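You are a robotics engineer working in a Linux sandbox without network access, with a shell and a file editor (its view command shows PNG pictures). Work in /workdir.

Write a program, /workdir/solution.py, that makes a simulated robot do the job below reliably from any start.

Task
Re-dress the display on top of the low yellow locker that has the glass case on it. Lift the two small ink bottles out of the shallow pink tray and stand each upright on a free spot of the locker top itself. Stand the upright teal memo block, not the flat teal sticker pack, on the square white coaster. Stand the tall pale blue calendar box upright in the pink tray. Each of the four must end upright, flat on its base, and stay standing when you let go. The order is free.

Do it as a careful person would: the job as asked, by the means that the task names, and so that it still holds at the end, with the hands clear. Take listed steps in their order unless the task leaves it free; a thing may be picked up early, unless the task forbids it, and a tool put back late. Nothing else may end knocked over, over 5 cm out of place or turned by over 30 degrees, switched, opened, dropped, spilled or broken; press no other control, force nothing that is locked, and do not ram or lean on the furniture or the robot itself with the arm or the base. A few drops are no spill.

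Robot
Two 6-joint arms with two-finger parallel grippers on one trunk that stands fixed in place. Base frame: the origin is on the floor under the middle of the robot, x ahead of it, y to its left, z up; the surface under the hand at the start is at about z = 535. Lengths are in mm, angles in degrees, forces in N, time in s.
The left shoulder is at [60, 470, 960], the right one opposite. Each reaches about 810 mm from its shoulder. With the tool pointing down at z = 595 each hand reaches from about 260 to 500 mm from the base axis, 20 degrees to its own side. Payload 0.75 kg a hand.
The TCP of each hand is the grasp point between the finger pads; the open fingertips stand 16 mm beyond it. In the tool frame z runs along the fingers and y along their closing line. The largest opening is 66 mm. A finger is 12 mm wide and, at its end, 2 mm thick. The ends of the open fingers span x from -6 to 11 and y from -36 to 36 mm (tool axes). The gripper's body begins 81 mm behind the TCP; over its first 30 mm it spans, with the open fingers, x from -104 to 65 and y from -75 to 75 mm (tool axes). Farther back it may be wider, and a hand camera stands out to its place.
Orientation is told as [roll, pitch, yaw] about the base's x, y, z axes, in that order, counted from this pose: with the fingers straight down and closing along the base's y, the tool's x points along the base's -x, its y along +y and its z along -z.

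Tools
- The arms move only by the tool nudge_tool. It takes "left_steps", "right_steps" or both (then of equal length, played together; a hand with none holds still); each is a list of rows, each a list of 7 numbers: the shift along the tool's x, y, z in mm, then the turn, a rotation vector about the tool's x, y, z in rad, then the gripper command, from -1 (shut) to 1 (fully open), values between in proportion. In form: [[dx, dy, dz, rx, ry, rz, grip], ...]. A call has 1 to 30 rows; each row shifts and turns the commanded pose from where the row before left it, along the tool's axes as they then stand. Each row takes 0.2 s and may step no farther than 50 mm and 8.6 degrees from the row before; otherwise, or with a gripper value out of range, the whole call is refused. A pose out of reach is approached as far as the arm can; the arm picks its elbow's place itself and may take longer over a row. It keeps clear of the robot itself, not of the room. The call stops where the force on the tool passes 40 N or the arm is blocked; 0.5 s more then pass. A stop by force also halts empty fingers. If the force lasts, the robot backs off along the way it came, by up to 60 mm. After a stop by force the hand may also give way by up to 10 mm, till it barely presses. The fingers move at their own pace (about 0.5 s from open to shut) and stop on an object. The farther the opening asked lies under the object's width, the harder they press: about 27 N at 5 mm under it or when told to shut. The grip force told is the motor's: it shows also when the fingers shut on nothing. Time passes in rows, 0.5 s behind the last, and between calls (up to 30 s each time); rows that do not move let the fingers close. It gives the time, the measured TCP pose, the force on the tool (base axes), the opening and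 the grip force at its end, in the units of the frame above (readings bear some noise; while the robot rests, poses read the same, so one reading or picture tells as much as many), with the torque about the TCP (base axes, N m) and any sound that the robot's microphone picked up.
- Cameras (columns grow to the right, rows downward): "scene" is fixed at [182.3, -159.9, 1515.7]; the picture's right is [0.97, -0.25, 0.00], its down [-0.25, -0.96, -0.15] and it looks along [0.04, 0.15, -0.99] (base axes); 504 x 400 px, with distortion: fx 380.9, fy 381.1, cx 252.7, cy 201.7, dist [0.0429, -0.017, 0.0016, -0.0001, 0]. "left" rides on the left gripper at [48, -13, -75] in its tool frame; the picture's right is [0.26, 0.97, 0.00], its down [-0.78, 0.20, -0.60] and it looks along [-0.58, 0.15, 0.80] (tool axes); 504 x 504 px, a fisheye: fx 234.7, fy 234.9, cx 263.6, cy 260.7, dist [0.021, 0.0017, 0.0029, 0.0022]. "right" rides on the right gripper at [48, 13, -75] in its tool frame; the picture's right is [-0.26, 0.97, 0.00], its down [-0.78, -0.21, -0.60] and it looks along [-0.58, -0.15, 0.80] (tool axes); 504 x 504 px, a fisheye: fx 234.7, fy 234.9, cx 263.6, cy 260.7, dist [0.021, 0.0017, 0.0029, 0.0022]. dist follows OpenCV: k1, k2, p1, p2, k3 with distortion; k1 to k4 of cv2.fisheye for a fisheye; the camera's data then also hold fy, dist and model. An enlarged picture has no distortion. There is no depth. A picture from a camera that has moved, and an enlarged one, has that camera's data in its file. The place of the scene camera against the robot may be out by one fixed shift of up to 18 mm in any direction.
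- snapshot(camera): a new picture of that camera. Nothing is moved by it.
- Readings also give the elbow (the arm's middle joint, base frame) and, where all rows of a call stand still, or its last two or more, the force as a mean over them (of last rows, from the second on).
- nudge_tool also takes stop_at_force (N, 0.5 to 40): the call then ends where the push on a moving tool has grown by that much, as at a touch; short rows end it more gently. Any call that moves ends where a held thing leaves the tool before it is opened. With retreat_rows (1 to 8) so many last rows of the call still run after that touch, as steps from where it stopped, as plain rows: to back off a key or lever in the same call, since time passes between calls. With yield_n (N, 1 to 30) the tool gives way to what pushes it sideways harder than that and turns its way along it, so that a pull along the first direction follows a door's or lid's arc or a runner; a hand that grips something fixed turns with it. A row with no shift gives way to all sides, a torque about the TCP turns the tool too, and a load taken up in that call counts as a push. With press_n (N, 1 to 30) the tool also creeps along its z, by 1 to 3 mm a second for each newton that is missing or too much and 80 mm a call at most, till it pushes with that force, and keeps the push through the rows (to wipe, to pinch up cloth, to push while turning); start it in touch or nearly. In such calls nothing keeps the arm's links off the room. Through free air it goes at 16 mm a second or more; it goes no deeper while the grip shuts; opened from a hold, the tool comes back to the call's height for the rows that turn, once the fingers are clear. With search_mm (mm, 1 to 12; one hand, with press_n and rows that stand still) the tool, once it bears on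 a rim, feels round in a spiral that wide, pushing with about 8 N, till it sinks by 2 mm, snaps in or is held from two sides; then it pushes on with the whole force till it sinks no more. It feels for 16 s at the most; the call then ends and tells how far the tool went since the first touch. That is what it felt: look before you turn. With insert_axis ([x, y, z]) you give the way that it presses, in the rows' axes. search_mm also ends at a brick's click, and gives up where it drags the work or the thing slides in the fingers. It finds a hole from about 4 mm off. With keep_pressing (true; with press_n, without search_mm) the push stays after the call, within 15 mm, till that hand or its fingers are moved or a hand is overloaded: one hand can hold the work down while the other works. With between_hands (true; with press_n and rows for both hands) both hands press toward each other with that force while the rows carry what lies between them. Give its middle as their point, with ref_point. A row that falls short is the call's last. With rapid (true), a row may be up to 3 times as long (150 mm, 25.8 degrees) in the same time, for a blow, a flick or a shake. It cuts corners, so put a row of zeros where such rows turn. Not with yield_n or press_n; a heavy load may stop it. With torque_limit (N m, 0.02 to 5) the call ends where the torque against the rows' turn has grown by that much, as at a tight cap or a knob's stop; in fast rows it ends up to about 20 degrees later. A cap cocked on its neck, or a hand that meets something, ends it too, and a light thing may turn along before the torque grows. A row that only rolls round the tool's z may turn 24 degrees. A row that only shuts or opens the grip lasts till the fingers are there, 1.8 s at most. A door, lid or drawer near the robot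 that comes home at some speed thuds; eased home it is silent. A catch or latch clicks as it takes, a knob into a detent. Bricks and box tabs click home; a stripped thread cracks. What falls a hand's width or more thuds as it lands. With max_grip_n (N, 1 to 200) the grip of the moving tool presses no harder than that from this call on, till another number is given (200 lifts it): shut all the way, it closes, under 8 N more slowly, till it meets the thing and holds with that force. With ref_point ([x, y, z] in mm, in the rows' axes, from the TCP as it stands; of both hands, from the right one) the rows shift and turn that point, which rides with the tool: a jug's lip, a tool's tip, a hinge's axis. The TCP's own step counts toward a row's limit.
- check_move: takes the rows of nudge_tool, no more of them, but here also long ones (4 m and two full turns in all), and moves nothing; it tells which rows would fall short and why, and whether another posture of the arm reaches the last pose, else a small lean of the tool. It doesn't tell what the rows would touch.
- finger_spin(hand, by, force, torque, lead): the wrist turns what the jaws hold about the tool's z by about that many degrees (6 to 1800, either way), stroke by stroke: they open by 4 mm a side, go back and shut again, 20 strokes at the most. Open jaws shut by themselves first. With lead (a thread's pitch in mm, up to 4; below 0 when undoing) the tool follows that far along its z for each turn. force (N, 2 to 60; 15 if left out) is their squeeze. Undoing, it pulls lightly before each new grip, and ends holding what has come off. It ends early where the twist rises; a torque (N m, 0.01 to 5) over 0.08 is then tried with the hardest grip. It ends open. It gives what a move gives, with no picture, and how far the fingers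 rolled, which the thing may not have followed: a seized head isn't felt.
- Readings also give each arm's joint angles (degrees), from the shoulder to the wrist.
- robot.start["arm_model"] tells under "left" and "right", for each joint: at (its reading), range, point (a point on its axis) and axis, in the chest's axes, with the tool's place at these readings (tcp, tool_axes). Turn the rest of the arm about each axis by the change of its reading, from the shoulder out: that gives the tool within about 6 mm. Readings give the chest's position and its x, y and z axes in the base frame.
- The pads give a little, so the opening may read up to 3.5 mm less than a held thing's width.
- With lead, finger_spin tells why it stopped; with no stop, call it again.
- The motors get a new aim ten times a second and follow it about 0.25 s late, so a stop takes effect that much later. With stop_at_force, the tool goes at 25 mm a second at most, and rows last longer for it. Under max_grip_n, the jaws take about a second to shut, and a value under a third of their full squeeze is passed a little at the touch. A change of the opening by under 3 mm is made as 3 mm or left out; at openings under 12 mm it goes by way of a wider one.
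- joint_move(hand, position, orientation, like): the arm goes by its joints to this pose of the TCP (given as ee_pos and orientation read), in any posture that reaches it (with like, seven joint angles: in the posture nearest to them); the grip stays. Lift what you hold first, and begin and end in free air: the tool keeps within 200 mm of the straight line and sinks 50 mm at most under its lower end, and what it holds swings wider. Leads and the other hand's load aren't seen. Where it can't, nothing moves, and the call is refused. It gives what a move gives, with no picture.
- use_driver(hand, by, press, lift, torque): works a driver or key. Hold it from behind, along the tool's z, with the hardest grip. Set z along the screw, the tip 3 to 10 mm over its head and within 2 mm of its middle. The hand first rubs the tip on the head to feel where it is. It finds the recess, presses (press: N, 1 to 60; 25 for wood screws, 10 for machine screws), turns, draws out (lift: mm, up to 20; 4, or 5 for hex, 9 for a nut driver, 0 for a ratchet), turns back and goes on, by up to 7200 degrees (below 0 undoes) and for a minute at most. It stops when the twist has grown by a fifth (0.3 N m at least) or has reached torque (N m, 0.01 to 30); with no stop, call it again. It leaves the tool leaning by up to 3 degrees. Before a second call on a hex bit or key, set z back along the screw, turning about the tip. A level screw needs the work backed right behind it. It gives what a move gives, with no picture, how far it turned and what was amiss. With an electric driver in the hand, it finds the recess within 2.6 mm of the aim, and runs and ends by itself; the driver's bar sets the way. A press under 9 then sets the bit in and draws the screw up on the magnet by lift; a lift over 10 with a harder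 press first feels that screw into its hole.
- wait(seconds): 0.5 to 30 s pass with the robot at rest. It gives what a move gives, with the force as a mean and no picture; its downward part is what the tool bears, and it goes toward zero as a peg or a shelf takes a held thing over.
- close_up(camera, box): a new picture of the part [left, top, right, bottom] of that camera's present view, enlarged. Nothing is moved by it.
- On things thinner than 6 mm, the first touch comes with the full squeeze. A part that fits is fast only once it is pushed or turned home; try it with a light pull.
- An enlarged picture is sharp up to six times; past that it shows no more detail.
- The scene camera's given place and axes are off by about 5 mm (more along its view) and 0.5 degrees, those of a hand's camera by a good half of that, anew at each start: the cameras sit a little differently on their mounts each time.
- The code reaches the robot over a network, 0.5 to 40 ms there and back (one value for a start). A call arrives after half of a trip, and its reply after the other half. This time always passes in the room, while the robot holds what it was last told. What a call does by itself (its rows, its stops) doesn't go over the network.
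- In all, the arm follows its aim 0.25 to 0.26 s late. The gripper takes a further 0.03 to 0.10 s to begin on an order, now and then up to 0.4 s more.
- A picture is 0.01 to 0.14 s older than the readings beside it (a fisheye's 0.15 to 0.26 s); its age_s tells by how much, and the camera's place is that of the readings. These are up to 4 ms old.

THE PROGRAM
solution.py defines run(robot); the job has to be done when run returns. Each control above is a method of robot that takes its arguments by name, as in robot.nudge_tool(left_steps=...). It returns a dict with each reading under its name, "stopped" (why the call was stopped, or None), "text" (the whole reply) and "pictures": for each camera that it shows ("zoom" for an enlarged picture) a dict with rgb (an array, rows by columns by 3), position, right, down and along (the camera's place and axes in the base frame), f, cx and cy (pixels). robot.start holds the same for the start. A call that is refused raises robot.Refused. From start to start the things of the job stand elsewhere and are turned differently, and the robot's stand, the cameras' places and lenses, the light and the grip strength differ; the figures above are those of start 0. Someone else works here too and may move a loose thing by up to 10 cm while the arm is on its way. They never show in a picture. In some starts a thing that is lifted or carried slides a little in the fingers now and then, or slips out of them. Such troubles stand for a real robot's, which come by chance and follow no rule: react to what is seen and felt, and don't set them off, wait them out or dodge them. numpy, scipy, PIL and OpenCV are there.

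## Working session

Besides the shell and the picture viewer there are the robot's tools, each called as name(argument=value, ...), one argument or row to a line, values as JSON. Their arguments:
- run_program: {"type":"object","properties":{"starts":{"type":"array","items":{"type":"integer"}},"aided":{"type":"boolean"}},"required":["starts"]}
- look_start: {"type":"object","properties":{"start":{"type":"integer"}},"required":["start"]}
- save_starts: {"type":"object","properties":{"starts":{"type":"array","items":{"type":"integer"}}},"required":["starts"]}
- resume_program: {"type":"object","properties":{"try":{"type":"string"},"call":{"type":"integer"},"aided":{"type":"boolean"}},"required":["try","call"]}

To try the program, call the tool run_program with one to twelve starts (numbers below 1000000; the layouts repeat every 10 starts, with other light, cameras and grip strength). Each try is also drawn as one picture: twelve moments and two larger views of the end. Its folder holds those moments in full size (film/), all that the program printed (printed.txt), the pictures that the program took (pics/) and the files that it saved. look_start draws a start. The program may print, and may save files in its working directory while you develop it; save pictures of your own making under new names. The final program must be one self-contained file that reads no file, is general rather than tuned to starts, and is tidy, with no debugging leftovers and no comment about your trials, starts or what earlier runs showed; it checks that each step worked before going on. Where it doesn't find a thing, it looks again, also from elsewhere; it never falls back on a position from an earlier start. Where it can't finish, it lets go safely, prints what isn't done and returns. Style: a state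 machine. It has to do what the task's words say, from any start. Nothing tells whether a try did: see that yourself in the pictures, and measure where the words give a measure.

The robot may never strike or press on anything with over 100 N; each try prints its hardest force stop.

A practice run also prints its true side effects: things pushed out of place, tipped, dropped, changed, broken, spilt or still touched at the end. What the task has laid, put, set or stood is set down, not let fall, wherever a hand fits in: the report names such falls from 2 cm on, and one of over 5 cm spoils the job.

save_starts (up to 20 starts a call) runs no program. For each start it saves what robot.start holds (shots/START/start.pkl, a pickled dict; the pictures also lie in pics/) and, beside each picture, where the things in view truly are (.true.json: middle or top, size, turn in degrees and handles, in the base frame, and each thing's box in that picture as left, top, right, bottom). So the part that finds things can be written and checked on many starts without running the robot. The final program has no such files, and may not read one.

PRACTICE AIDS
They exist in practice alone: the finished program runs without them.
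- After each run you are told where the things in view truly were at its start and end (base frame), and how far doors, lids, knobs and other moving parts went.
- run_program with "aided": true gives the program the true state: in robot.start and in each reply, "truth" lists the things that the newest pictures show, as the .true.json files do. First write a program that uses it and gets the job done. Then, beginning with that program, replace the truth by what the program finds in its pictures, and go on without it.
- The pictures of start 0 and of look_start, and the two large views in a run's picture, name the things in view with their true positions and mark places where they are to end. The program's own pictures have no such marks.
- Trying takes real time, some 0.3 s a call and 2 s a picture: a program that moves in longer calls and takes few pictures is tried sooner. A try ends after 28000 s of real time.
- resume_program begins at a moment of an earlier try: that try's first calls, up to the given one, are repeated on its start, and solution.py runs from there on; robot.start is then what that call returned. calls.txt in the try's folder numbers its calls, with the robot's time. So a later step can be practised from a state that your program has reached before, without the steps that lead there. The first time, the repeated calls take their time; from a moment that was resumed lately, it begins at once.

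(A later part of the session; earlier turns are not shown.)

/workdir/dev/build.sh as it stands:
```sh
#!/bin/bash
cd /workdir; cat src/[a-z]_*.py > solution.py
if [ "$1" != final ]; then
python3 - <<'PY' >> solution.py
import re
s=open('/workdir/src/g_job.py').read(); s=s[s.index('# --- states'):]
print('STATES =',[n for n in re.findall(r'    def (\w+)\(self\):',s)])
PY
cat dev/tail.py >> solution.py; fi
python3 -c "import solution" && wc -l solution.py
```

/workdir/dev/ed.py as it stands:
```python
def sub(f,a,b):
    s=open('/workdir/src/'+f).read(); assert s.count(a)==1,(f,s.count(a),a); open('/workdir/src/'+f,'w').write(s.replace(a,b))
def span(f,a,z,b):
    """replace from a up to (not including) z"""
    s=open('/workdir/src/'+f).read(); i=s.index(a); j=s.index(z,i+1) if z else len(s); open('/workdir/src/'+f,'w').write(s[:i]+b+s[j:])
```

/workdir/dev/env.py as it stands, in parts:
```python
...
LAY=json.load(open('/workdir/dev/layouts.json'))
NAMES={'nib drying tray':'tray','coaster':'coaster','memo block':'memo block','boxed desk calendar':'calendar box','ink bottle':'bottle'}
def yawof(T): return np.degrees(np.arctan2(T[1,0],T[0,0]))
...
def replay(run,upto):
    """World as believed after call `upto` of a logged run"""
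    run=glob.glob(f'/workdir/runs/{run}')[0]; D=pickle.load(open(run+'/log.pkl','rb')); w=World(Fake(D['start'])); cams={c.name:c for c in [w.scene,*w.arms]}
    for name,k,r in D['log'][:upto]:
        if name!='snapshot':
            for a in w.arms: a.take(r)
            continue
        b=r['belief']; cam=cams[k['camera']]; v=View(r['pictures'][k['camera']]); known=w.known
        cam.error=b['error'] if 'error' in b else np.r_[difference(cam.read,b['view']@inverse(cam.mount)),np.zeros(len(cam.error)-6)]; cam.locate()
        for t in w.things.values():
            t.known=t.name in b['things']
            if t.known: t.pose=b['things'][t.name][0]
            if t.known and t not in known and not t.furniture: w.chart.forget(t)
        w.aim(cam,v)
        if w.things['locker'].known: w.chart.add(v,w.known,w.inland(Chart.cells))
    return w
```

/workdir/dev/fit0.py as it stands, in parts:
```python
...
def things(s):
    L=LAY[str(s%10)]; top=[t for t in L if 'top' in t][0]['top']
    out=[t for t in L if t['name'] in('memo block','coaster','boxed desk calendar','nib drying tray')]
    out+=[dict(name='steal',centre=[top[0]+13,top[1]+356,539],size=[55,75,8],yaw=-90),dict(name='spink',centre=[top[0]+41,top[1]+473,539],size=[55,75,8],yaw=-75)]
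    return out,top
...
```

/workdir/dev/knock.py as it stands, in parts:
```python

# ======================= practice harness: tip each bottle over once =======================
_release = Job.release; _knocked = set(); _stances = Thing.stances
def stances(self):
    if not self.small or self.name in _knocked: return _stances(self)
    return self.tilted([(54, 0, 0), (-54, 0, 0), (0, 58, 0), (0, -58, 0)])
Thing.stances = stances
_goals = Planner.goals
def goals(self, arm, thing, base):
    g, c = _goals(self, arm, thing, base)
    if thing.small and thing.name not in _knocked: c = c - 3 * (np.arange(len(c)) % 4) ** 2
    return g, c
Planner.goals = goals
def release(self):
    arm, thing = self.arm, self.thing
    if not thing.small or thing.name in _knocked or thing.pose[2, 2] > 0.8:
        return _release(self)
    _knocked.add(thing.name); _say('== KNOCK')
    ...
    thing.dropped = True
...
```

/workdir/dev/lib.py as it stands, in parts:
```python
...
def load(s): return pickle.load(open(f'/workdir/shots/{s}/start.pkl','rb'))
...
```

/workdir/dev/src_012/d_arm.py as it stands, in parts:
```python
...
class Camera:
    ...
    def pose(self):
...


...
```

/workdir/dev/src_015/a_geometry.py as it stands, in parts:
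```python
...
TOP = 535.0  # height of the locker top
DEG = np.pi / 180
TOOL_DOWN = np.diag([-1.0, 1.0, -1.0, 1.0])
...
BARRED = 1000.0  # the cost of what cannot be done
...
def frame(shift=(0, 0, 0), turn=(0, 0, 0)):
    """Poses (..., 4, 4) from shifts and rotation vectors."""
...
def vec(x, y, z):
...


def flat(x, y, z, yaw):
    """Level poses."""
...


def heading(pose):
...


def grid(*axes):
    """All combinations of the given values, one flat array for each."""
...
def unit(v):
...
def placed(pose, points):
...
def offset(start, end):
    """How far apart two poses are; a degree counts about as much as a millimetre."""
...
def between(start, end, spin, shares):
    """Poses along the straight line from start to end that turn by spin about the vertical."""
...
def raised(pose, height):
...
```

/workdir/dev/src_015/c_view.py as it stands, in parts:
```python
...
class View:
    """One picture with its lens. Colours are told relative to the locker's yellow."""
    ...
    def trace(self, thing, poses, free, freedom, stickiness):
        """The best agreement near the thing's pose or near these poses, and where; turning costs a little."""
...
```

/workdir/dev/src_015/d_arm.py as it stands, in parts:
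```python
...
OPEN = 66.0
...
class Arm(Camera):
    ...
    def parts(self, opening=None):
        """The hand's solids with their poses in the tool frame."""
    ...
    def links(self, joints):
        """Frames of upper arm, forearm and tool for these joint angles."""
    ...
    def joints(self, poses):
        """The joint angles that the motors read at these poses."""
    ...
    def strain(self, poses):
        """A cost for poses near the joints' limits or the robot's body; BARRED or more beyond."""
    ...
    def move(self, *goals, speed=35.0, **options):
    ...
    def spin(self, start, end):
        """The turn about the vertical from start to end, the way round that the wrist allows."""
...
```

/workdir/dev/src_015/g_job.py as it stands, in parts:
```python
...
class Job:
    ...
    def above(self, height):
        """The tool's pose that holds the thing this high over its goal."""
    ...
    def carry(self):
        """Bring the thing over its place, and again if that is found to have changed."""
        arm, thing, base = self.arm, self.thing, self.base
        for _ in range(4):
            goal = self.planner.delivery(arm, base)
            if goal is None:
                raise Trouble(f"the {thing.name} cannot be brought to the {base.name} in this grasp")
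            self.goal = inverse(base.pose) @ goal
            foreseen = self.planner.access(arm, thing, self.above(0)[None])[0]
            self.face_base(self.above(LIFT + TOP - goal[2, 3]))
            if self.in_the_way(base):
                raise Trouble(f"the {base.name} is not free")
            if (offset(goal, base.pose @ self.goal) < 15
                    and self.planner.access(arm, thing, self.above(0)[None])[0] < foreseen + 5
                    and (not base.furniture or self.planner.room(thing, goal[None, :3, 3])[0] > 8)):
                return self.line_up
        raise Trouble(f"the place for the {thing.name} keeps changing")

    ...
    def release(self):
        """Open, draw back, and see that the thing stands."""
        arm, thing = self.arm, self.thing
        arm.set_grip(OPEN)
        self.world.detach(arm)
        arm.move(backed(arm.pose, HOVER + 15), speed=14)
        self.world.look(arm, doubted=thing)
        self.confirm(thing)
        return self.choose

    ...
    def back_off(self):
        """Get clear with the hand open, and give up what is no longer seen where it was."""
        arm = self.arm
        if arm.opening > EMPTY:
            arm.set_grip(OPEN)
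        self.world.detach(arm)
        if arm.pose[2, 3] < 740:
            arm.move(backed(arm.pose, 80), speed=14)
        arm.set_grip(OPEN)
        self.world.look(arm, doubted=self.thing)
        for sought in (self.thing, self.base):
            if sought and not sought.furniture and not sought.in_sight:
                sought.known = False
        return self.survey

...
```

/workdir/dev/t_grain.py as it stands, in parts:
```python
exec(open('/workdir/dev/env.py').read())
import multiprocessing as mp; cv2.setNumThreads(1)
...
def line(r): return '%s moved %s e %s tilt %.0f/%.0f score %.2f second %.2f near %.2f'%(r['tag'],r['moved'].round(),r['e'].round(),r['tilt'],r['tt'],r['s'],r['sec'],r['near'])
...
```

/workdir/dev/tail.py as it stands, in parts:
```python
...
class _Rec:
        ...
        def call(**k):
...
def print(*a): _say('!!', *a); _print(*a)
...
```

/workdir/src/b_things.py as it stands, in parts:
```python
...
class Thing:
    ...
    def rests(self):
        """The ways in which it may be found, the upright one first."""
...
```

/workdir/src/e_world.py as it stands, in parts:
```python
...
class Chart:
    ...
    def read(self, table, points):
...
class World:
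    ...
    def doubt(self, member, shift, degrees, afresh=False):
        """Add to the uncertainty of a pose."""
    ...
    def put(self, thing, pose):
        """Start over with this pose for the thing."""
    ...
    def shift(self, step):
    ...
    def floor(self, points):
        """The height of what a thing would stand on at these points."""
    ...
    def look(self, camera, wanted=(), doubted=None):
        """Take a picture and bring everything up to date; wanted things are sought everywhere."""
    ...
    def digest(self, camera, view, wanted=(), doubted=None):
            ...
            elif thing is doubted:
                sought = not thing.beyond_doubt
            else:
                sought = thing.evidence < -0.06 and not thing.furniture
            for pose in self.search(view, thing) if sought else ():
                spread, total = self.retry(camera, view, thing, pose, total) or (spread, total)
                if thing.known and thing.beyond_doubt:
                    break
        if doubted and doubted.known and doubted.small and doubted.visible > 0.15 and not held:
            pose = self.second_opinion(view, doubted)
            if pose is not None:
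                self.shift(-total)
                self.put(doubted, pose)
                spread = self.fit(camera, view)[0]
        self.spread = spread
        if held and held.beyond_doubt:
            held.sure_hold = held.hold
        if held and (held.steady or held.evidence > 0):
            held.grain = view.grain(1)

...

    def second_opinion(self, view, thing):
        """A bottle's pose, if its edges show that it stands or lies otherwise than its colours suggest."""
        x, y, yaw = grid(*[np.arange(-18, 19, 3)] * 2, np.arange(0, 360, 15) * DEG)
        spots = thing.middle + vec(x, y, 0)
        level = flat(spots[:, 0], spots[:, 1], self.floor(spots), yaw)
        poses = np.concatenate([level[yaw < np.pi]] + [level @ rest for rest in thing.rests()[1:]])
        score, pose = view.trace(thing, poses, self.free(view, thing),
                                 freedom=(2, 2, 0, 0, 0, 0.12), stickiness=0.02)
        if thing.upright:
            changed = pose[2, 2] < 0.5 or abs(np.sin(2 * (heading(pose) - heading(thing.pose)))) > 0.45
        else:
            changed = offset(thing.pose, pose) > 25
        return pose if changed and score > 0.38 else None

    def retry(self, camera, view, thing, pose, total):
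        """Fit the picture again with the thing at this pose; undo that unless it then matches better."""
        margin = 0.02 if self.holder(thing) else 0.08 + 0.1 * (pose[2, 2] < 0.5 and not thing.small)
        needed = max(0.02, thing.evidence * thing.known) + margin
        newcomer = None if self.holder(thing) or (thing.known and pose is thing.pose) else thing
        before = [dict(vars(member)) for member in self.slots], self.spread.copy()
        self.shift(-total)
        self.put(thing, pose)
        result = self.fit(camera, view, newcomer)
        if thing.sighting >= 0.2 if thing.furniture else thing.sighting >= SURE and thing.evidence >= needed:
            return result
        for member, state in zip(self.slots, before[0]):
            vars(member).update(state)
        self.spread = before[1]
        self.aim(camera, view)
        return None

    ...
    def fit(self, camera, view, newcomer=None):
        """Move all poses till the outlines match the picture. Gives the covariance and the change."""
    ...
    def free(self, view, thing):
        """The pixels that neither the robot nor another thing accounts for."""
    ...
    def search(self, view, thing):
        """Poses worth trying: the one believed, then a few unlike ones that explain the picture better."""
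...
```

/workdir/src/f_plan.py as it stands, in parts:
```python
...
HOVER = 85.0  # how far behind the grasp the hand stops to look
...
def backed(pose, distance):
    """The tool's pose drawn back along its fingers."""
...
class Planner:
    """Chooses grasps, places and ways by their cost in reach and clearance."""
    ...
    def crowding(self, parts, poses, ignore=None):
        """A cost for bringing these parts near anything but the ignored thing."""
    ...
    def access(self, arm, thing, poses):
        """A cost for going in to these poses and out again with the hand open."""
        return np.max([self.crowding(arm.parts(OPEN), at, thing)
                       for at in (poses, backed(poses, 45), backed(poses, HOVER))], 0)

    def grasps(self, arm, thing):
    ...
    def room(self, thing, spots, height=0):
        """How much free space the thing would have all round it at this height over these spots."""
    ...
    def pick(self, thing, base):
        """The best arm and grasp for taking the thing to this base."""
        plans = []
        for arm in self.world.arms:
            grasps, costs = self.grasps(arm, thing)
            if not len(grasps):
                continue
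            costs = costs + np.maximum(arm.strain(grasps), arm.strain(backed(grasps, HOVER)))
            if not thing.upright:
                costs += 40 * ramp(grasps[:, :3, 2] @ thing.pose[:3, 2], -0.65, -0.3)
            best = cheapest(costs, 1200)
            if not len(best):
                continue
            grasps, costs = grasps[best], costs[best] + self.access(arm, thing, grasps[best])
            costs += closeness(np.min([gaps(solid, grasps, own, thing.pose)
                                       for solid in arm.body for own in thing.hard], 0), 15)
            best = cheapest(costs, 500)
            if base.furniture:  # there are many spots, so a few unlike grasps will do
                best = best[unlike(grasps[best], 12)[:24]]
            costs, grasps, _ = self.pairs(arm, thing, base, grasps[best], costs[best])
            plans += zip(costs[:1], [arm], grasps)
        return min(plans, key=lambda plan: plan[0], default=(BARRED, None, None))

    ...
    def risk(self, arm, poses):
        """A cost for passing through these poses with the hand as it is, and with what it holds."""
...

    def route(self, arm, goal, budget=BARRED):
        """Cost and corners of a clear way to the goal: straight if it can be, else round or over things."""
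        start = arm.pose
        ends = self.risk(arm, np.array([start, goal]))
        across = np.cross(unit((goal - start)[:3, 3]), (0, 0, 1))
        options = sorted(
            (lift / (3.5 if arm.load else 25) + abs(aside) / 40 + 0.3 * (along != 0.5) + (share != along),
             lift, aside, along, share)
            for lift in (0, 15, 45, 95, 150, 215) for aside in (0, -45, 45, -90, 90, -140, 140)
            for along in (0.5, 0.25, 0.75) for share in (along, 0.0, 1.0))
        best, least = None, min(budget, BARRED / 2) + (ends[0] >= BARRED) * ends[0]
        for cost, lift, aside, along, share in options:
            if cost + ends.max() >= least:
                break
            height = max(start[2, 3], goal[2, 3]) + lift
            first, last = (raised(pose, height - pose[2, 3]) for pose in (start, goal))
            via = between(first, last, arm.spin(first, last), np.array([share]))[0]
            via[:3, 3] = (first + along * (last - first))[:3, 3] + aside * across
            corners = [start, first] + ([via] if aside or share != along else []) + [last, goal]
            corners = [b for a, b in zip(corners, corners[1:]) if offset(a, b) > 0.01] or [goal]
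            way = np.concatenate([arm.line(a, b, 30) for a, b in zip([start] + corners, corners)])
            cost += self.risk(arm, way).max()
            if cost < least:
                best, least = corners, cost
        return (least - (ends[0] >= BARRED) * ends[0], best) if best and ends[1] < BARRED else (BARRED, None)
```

View /workdir/view/o.png

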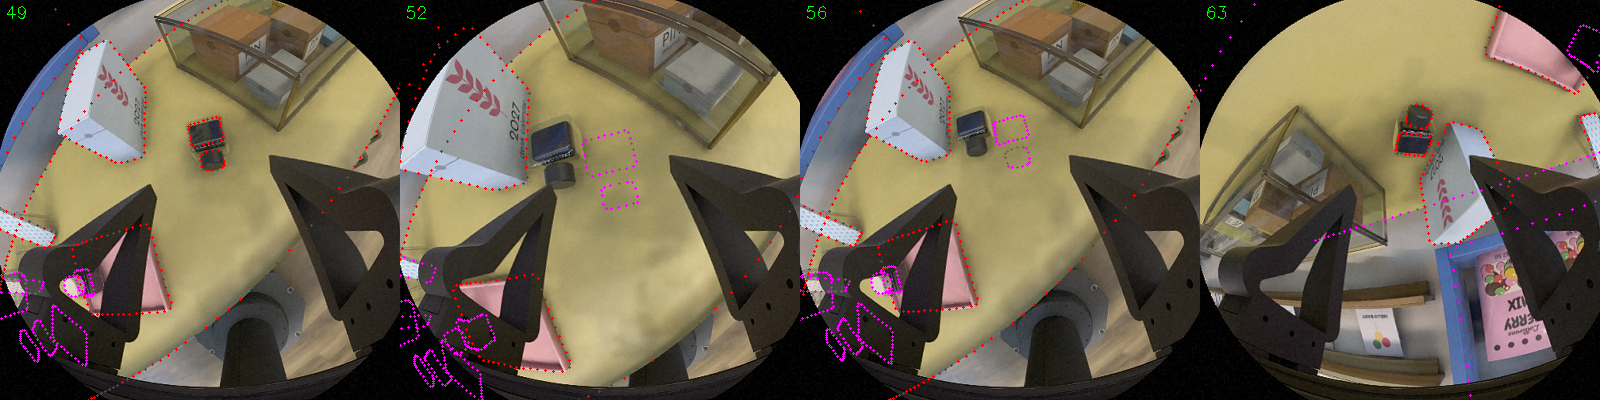

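```bash
cd /workdir && python3 - <<'E'
exec(open('dev/ed.py').read())
span('f_plan.py','    def route(self, arm, goal',None,'''    def retreat(self, arm, distance):
        """Where to draw the open hand back to: along its fingers, or more upward if the arm cannot do that."""
        shares = np.array([1, 0.5, 0])
        poses = raised(backed(arm.pose, distance * shares), distance * (1 - shares))
        return poses[np.argmin(self.risk(arm, poses) + (0, 40, 80))]

    def ways(self, arm, start, goal):
        """Corners of ways to the goal with a cost for being roundabout: straight, round or over, by the joints."""
        across = np.cross(unit((goal - start)[:3, 3]), (0, 0, 1))
        options = sorted(
            (lift / (3.5 if arm.load else 25) + abs(aside) / 40 + 0.3 * (along != 0.5) + (share != along),
             lift, aside, along, share)
            for lift in (0, 15, 45, 95, 150, 215) for aside in (0, -45, 45, -90, 90, -140, 140)
            for along in (0.5, 0.25, 0.75) for share in (along, 0.0, 1.0))
        for cost, lift, aside, along, share in options:
            height = max(start[2, 3], goal[2, 3]) + lift
            first, last = (raised(pose, height - pose[2, 3]) for pose in (start, goal))
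            via = between(first, last, arm.spin(first, last), np.array([share]))[0]
            via[:3, 3] = (first + along * (last - first))[:3, 3] + aside * across
            yield cost, [first] + ([via] if aside or share != along else []) + [last, goal]
        for lift in (0, 15, 45, 95, 150):
            first, last = raised(start, lift), raised(goal, lift)
            vias = arm.links(np.linspace(*arm.joints(np.array([first, last])), 6)[1:-1])[2]
            yield options[-1][0] + lift / 10, [first, *vias, last, goal]

    def route(self, arm, goal, budget=BARRED):
        """Cost and corners of the best clear way to the goal."""
        start = arm.pose
        ends = self.risk(arm, np.array([start, goal]))
        excused = ends[0] if ends[0] >= BARRED else 0  # from a tight place, it must only get no worse
        best, least = None, min(budget, BARRED / 2) + excused
        for cost, corners in self.ways(arm, start, goal) if ends[1] < BARRED else ():
            if cost + ends.max() >= least:
                break
            corners = [b for a, b in zip([start] + corners, corners) if offset(a, b) > 0.01] or [goal]
            way = np.concatenate([arm.line(a, b, 30) for a, b in zip([start] + corners, corners)])
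            cost += self.risk(arm, way).max()
            if cost < least:
                best, least = corners, cost
        return (least - excused, best) if best else (BARRED, None)
''')
sub('g_job.py','arm.move(backed(arm.pose, HOVER + 15), speed=14)','arm.move(self.planner.retreat(arm, HOVER + 15), speed=14)')
sub('g_job.py','arm.move(backed(arm.pose, 80), speed=14)','arm.move(self.planner.retreat(arm, 80), speed=14)')
sub('g_job.py','''            if (offset(goal, base.pose @ self.goal) < 15
                    and self.planner.access(arm, thing, self.above(0)[None])[0] < foreseen + 5
                    and (not base.furniture or self.planner.room(thing, goal[None, :3, 3])[0] > 8)):
''','''            spot = vec(*placed(goal, vec(0, 0, [thing.size[2] / 2]))[0, :2], [TOP])
            if (offset(goal, base.pose @ self.goal) < 15
                    and self.planner.access(arm, thing, self.above(0)[None])[0] < foreseen + 5
                    and (not base.furniture or self.planner.room(thing, spot)[0] > 8)):
''')
E
cat > /tmp/d.py <<'E'
exec(open('/workdir/dev/env.py').read())
w=replay('017_start59',64); P=Planner(w); arm=w.arms[1]
goal=frame((300,-450,850))@TOOL_DOWN; c,cs=P.route(arm,goal); print(c,[x[:3,3].round() for x in cs]); print(P.retreat(arm,80)[:3,3]-arm.pose[:3,3])
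E
export OMP_NUM_THREADS=1 OPENBLAS_NUM_THREADS=1; python3 /tmp/d.py 2>&1 | head -30; cat dev/est.py; cat dev/brief.py; cat dev/t_grain.py | head -40
```

```text
34.79594129920974 [array([ 306., -300.,  850.]), array([ 300., -450.,  850.])]
[ 0.  0. 80.]
"""est.py RUNGLOB [-v]: replay the estimator on logged runs and compare with truth"""
exec(open('/workdir/dev/env.py').read())
import re,multiprocessing as mp
cv2.setNumThreads(1)
def events(run):
    """{call number: [events before that call's look]} from log.txt"""
    E={}; state=thing=base=arm=None; n=0; held=False; prev=None
    for l in open(run+'/log.txt'):
        m=re.match(r'#(\d+)',l)
        if m: n=int(m[1])
        if l.startswith('pick') and ' at ' in l:
            m2=re.match(r'pick (.*) \d+\.\ds cost \S+ (\w+)',l); thing,arm=m2[1],m2[2]; base=BASES[thing]
        if l.startswith('=='): prev,state=state,l.split()[1]
        if m and ' look ' in l:
            ev=E.setdefault(n,{}); h='hold' in l
            if h and not held: ev['attach']=(arm,thing)
            if held and not h: ev['detach']=arm
            held=h
            ev['state']=state; ev['thing']=thing
            ev['doubted']=base if state=='carry' and base!='locker' else thing if state in('approach','release','recover') else None
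            ev['all']=state in('survey','finish')
    return E
def truth_of(name,T,p):
    c=[x for x in T if NAMES.get(x['name'],'?') in name and 'glass' not in name]
    return min(c,key=lambda x:np.linalg.norm(np.array(x['centre'])-p)) if c else None
def one(run):
    D=pickle.load(open(run+'/log.pkl','rb')); w=World(Fake(D['start'])); cams={c.name:c for c in [w.scene,*w.arms]}; E=events(run); L=D['log']; out=[]; rec=[]
    puts=[]; put0=w.put
    grip=1
    for i,(name,k,r) in enumerate(L):
        n=i+1
        if name!='snapshot':
            for a in w.arms: a.take(r)
            for h in HANDS:
                if h+'_steps' in k:
                    g=k[h+'_steps'][-1][6]; nxt=next((E[j] for j in sorted(E) if j>n),{})
                    if g<0 and 'attach' in nxt and not cams[h].load: w.attach(cams[h],w.things[nxt['attach'][1]]); w.things[nxt['attach'][1]].handled=True; cams[h].load.grain=None if nxt['state']=='take' else np.zeros((504,504))
                    if g>.9 and cams[h].load: w.detach(cams[h])
            continue
        ev=E[n]; cam=cams[k['camera']]; old={t:(t.pose.copy() if t.known else None) for t in w.things.values()}
        w.robot.snapshot=lambda camera:r
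        if 'args' in r: ev['all'],ev['doubted']=r['args']
        if ev['state']=='recover' and not cam is w.scene and not cam.load: ev['doubted']=ev['thing']
        t0=time.process_time()
        w.look(cam,w.things.values() if ev['all'] else (),w.things.get(ev['doubted']))
        dt=time.process_time()-t0
        T=r.get('truth',[]); ref=[(t,truth_of(t.name,T,t.pose[:3,3])) for t in (w.things['tray'],w.things['coaster']) if t.known]
        ref=[(t,x) for t,x in ref if x]
        if not ref: continue
        for t in w.known:
            x=truth_of(t.name,T,t.pose[:3,3])
            if not x or not t.size: continue
            b,y=min(ref,key=lambda q:np.linalg.norm(q[0].pose[:3,3]-t.pose[:3,3]))
            c=placed(t.pose,np.array([[0,0,t.size[2]/2]]))[0]
            e=c-x['centre']; e[:2]-=b.pose[:2,3]-y['centre'][:2]
            ey=((yawof(t.pose)-x['yaw'])-(yawof(b.pose)-y['yaw']+45)%90+45+90)%180-90
            tilt=np.degrees(np.arccos(min(1,t.pose[2,2])))
            rec.append(dict(run=run.split('/')[-1],n=n,name=t.name,state=ev['state'],focus=ev['thing']==t.name,held=bool(w.holder(t)),e=e,ey=ey,tilt=tilt,ttilt=x['tilt'],s=t.sighting,v=t.visible,cam=cam.name,dt=dt,
                            jump=old[t] is not None and not w.holder(t) and offset(old[t],t.pose)>12,pose=t.pose,view=cam.pose@cam.mount))
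    return rec
def line(q): return '%s #%d %s %s%s e%s yaw %.0f tilt %.0f/%.0f sight %d/%d%s'%(q['run'][1:].replace('_start','s'),q['n'],q['state'],q['name'][:5],'*' if q['held'] else '',np.round(q['e']).astype(int),q['ey'],q['tilt'],q['ttilt'],100*q['s'],100*q['v'],' JUMP' if q['jump'] else '')
if __name__=='__main__':
    runs=[r for a in sys.argv[1:] if a[0]!='-' for r in sorted(glob.glob(f'/workdir/runs/{a}'))]
    with mp.Pool(2) as p: R=sum(p.map(one,runs,1),[])
    pickle.dump(R,open('/workdir/dev/est.pkl','wb'))
    print('mean look time %.2f'%np.mean([q['dt'] for q in R]))
    for kind in ('white','black','calen','memo'):
        for held in (False,True):
            Q=[q for q in R if q['name'].startswith(kind) and q['held']==held and q['focus'] and q['cam']!='scene' and q['state'] not in('survey','finish')]
            if not Q: continue
            P=lambda a:np.percentile(a,[50,90,100]).round(1)
            print(kind,'held' if held else 'free',len(Q),'xy',P([np.hypot(*q['e'][:2]) for q in Q]),'z',P([abs(q['e'][2]) for q in Q]),'yaw',P([abs(q['ey']) for q in Q]),'tilt',P([abs(q['tilt']-q['ttilt']) for q in Q]),'sight',np.percentile([100*q['s'] for q in Q],[0,10,50]).round(),'vis',np.percentile([100*q['v'] for q in Q],[0,10,50]).round())
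    bad=[q for q in R if q['jump'] or (q['focus'] and q['cam']!='scene' and q['state'] not in('survey','finish') and (np.linalg.norm(q['e'])>7 or abs(q['ey'])>10 or abs(q['tilt']-q['ttilt'])>5 or q['s']<.5 or q['v']<.15))]
    print(len(bad),'bad')
    for q in bad[:60 if '-v' in sys.argv else 0]: print(line(q))
"""first line of each run of bad looks in est.pkl"""
exec(open('/workdir/dev/bad.py').read().split('for q in R')[0]); last=None; n=0
for q in R:
    bad=q['focus'] and q['cam']!='scene' and q['state'] not in('survey','finish') and (np.linalg.norm(q['e'])>7 or (abs(q['ey'])>10 and q['ttilt']<45) or abs(q['tilt']-q['ttilt'])>7 or (not q['held'] and (q['s']<.5 or q['v']<.15)))
    bad|=q['jump'] and (np.linalg.norm(q['e'])>7 or abs(q['tilt']-q['ttilt'])>7)
    key=(q['run'],q['name'],q['held'])
    if bad and (key!=last or q['n']>n+12): print(line(q))
    if bad: last,n=key,q['n']
exec(open('/workdir/dev/env.py').read())
import multiprocessing as mp; cv2.setNumThreads(1)
R=pickle.load(open('/tmp/held.pkl','rb')); T={t.name:t for t in make_things()}
C=float(os.environ.get('C',.05)); B=float(os.environ.get('B',1))
INK=Solid(block(35.5,27.5,(float(os.environ.get('Z0',4)),float(os.environ.get('Z1',32)))),pitch=5); CAP=Solid(drum(13,42,56),pitch=7)
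def grain(v,c,b):
    log=np.log(cv2.GaussianBlur(v.rgb,(0,0),1)+12); sq=((cv2.Sobel(log,-1,1,0)+1j*cv2.Sobel(log,-1,0,1))**2).sum(2); g=sq/(np.abs(sq)+c)
    return [cv2.GaussianBlur(np.dstack([g.real,g.imag]).astype(np.float32),(0,0),s) for s in b]
def score(v,G,poses,wt=(1,1.5)):
    num=den=0
    for s,o,k in ((INK,CAP,wt[0]),(CAP,INK,wt[1])):
        P=placed(poses,s.points); f=[(turned(poses,s.faces[:,j])*(P-v.eye)).sum(-1)<0 for j in (0,1)]
        vis=(f[0]!=f[1])|(f[0]&((s.faces[:,0]*s.faces[:,1]).sum(-1)<.5)); vis&=~o.hides(poses,v.eye,P)
        p=P[vis]; a=v.project(p); b=v.project(p+turned(poses,s.tangents)[vis]); d=((b[0]-a[0])+1j*(b[1]-a[1]))*v.pixel(p)[:,0]
        g=v.sample(G,p); w=np.zeros(vis.shape); fit=np.zeros(vis.shape)
        w[vis]=k*np.abs(d)*g[:,2]; fit[vis]=-((g[:,0]-1j*g[:,1])*d*d).real/(np.abs(d)**2+1e-6)
        num=num+(w*fit).sum(-1); den=den+w.sum(-1)
    return num/(den+15)
def setup(q):
    v=View(q['pic']); v.pose=q['view']; fing=[(s,q['tool']@frame((0,sd*q['opening']/2,0))) for sd,s in FINGERS.items()]
    free=v.inside*(1-cv2.dilate(v.mask(fing),np.ones((3,3)))); return v,[np.dstack([g,free]) for g in grain(v,C,(2.5,B))]
PR=float(os.environ.get('PR',.002))
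def prior(h0,H): return PR*np.degrees(np.linalg.norm(difference(h0,H)[...,3:],axis=-1))**.5*5
def refine(v,G,tool,hold,rng,h0):
    for k in (1,1,.7,.5,.35,.25):
        st=rng.normal(size=(300,6))*np.array([2,1.2,2.5,.05,.05,.03])*k; st[0]=0
        c=placed(hold,np.array([[0,0,36.]]))[0]; H=frame(c+st[:,:3],st[:,3:])@frame(-c)@hold
        s=score(v,G[k<.9],tool@H)-prior(h0,H); hold=H[np.argmax(s)]
    return hold,s.max()
def mid(h): return placed(h,np.array([[0,0,28.]]))[0]
def job(q):
    v,G=setup(q); rng=np.random.default_rng(0); tool=q['tool']; h0=q['h0']; t0=time.process_time()
    h0=frame((0,-mid(h0)[1],0))@h0
    along,down,pitch,roll=grid(np.arange(-24,25,4),np.arange(-12,45,4),np.arange(-80,81,8),[-16,-8,0,8,16])
    H=frame(vec(along,0,down),vec(roll,pitch,0)*DEG)@h0; H=H[np.min([s.distance(H,vec(0,0,[-8,2,12])).min(-1) for s in T[q['name']].hard],0)<4]
    s=score(v,G[0],tool@H); res=[]
    for _ in range(5):
        b=H[np.argmax(s)]; s[offset(b,H)<15]=-1; res.append(refine(v,G,tool,b,rng,h0))
    res.append(refine(v,G,tool,h0,rng,h0)); near=res[-1][1]; res.sort(key=lambda r:-r[1]); h,sc=res[0]
    sec=max([r[1] for r in res if offset(r[0],h)>12],default=0); W=tool@h
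```

```bash
cd /workdir && python3 - <<'E'
exec(open('dev/ed.py').read())
sub('f_plan.py','''        return np.max([self.crowding(arm.parts(OPEN), at, thing)
                       for at in (poses, backed(poses, 45), backed(poses, HOVER))], 0)
''','''        way = [poses, backed(poses, 45), backed(poses, HOVER)]
        return np.max([self.crowding(arm.parts(OPEN), at, thing) for at in way], 0) + arm.strain(way[-1])
''')
sub('f_plan.py','''            costs = costs + np.maximum(arm.strain(grasps), arm.strain(backed(grasps, HOVER)))
''','''            costs = costs + arm.strain(grasps)
''')
span('e_world.py','        if doubted and doubted.known and doubted.small','        self.spread = spread\n        if held and held.beyond','''            if thing.small and (sought or thing is doubted) and camera in self.arms and not held:
                pose = self.second_opinion(view, thing)
                if pose is not None:
                    self.shift(-total)
                    self.put(thing, pose)
                    spread, total = self.fit(camera, view)
''')
span('e_world.py','    def second_opinion','    def retry','''    def second_opinion(self, view, thing):
        """A bottle's pose, if its edges show that it stands or lies otherwise than its colours suggest."""
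        seen = thing.known and thing.visible > 0.15 and thing.sighting > 0.2
        guess = thing.pose if seen or thing.pose is None else next(self.search(view, thing), None)
        if guess is None:
            return None
        x, y, yaw = grid(*[np.arange(-18, 19, 3)] * 2, np.arange(0, 360, 15) * DEG)
        spots = placed(guess, vec(0, 0, [28])) + vec(x, y, 0)
        level = flat(spots[:, 0], spots[:, 1], self.floor(spots), yaw)
        poses = np.concatenate([level[yaw < np.pi]] + [level @ rest for rest in thing.rests()[1:]])
        score, pose = view.trace(thing, poses, self.free(view, thing),
                                 freedom=(2, 2, 0, 0, 0, 0.12), stickiness=0.02)
        if seen and thing.upright:
            changed = pose[2, 2] < 0.5 or abs(np.sin(2 * (heading(pose) - heading(thing.pose)))) > 0.45
        else:
            changed = not seen or offset(thing.pose, pose) > 25
        return pose if changed and score > 0.38 else None

''')
E
cat > dev/t_refind.py <<'E'
"""t_refind.py run call...: redo one look from the belief before it"""
exec(open('/workdir/dev/env.py').read())
_tr=View.trace
def tr(s,t,*a,**k):
    r=_tr(s,t,*a,**k); print('   trace',t.name[:3],'%.2f'%r[0],placed(r[1],vec(0,0,[28]))[0],'up %.1f'%r[1][2,2]); return r
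View.trace=tr
run=sys.argv[1]; D=pickle.load(open(glob.glob(f'/workdir/runs/{run}')[0]+'/log.pkl','rb'))
for n in map(int,sys.argv[2:]):
    w=replay(run,n-1); name,k,r=D['log'][n-1]; cam={c.name:c for c in [w.scene,*w.arms]}[k['camera']]; cam.last_look=cam.read
    w.spread*=0.1
    for t in w.things.values():
        t.handled=t.small
        if t.known: w.doubt(t,(1,1,.3),(.1,.1,1),afresh=True)
    w.robot.snapshot=lambda camera:r; al,db=r['args']; t0=time.time(); print('#',n,r['args'])
    w.look(cam,w.things.values() if al else (),w.things.get(db))
    for t in w.known:
        if t.small and t.visible>.1: print('  ',t.name[:3],placed(t.pose,vec(0,0,[28]))[0],'up %.1f %d/%d'%(t.pose[2,2],100*t.sighting,100*t.visible),'%.1fs'%(time.time()-t0))
    print('   true',[(x['centre'],x['tilt']) for x in r['truth'] if x['name']=='ink bottle'])
E
export OMP_NUM_THREADS=1 OPENBLAS_NUM_THREADS=1; (python3 dev/t_refind.py 017_start54 52 56 61 63 > /tmp/a.txt 2>&1 &  python3 dev/t_refind.py 017_start50 216 220 > /tmp/b.txt 2>&1; wait); head -30 /tmp/a.txt /tmp/b.txt
```

```text
==> /tmp/a.txt <==
# 52 (False, 'black-capped bottle')
   trace bla 0.47 [ 447.  -282.7  552. ] up 0.0
   bla [ 447.6 -284.5  552. ] up 0.0 58/69 9.2s
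   true [([457.0, -284.0, 552.0], 90), ([410.0, -68.0, 567.0], 0)]
# 56 (False, 'black-capped bottle')
   trace bla 0.52 [ 446.7 -284.5  552. ] up 0.0
   bla [ 446.6 -283.6  552. ] up 0.0 87/78 6.0s
   true [([457.0, -284.0, 552.0], 90), ([410.0, -68.0, 567.0], 0)]
# 61 (True, None)
   trace bla 0.52 [ 447.5 -284.2  552. ] up 0.0
   whi [400.6 -66.  566.7] up 1.0 88/83 9.4s
   bla [ 447.9 -286.1  552. ] up -0.0 70/80 9.4s
   true [([457.0, -284.0, 552.0], 90), ([410.0, -68.0, 567.0], 0)]
# 63 (False, 'black-capped bottle')
   trace bla 0.54 [ 449.  -284.3  552. ] up 0.0
   bla [ 447.3 -284.2  552. ] up 0.0 80/73 6.4s
   true [([457.0, -284.0, 552.0], 90), ([410.0, -68.0, 567.0], 0)]

==> /tmp/b.txt <==
# 216 (False, 'white-capped bottle')
   whi [278.7 -23.5 556. ] up 0.0 0/100 5.1s
   true [([429.0, -277.0, 563.0], 0), ([327.0, -23.0, 556.0], 90)]
# 220 (False, 'white-capped bottle')
   trace whi 0.54 [331.7  -5.3 551.9] up -0.0
   whi [331.1  -5.4 551.9] up -0.0 87/76 5.0s
   true [([429.0, -277.0, 563.0], 0), ([327.0, -23.0, 556.0], 90)]
```

```bash
cd /workdir && dev/build.sh; cat dev/knock.py >> solution.py; ls runs | tr '\n' ' ' | cut -c1-1500; export OMP_NUM_THREADS=1 OPENBLAS_NUM_THREADS=1; (nohup python3 dev/est.py '012_*' '016_*' '011_*' > /tmp/est.txt 2>&1 &)
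```

```text
1821 solution.py
002_start0 005_start1 005_start3 005_start8 006_start1 007_start1 008_start1 008_start3 008_start4 008_start8 009_start3 010_start0 010_start14 010_start2 010_start3 010_start5 010_start6 010_start7 010_start9 011_start10 011_start11 011_start12 011_start13 011_start15 011_start16 011_start17 011_start18 011_start28 011_start3 011_start5 011_start9 012_start10 012_start15 012_start17 012_start28 012_start30 012_start31 012_start32 012_start33 012_start34 012_start36 012_start39 012_start5 013_start40 013_start41 013_start42 013_start44 013_start46 013_start49 014_start40 015_start40 016_start50 016_start51 016_start54 016_start59 017_start50 017_start54 017_start59 
```

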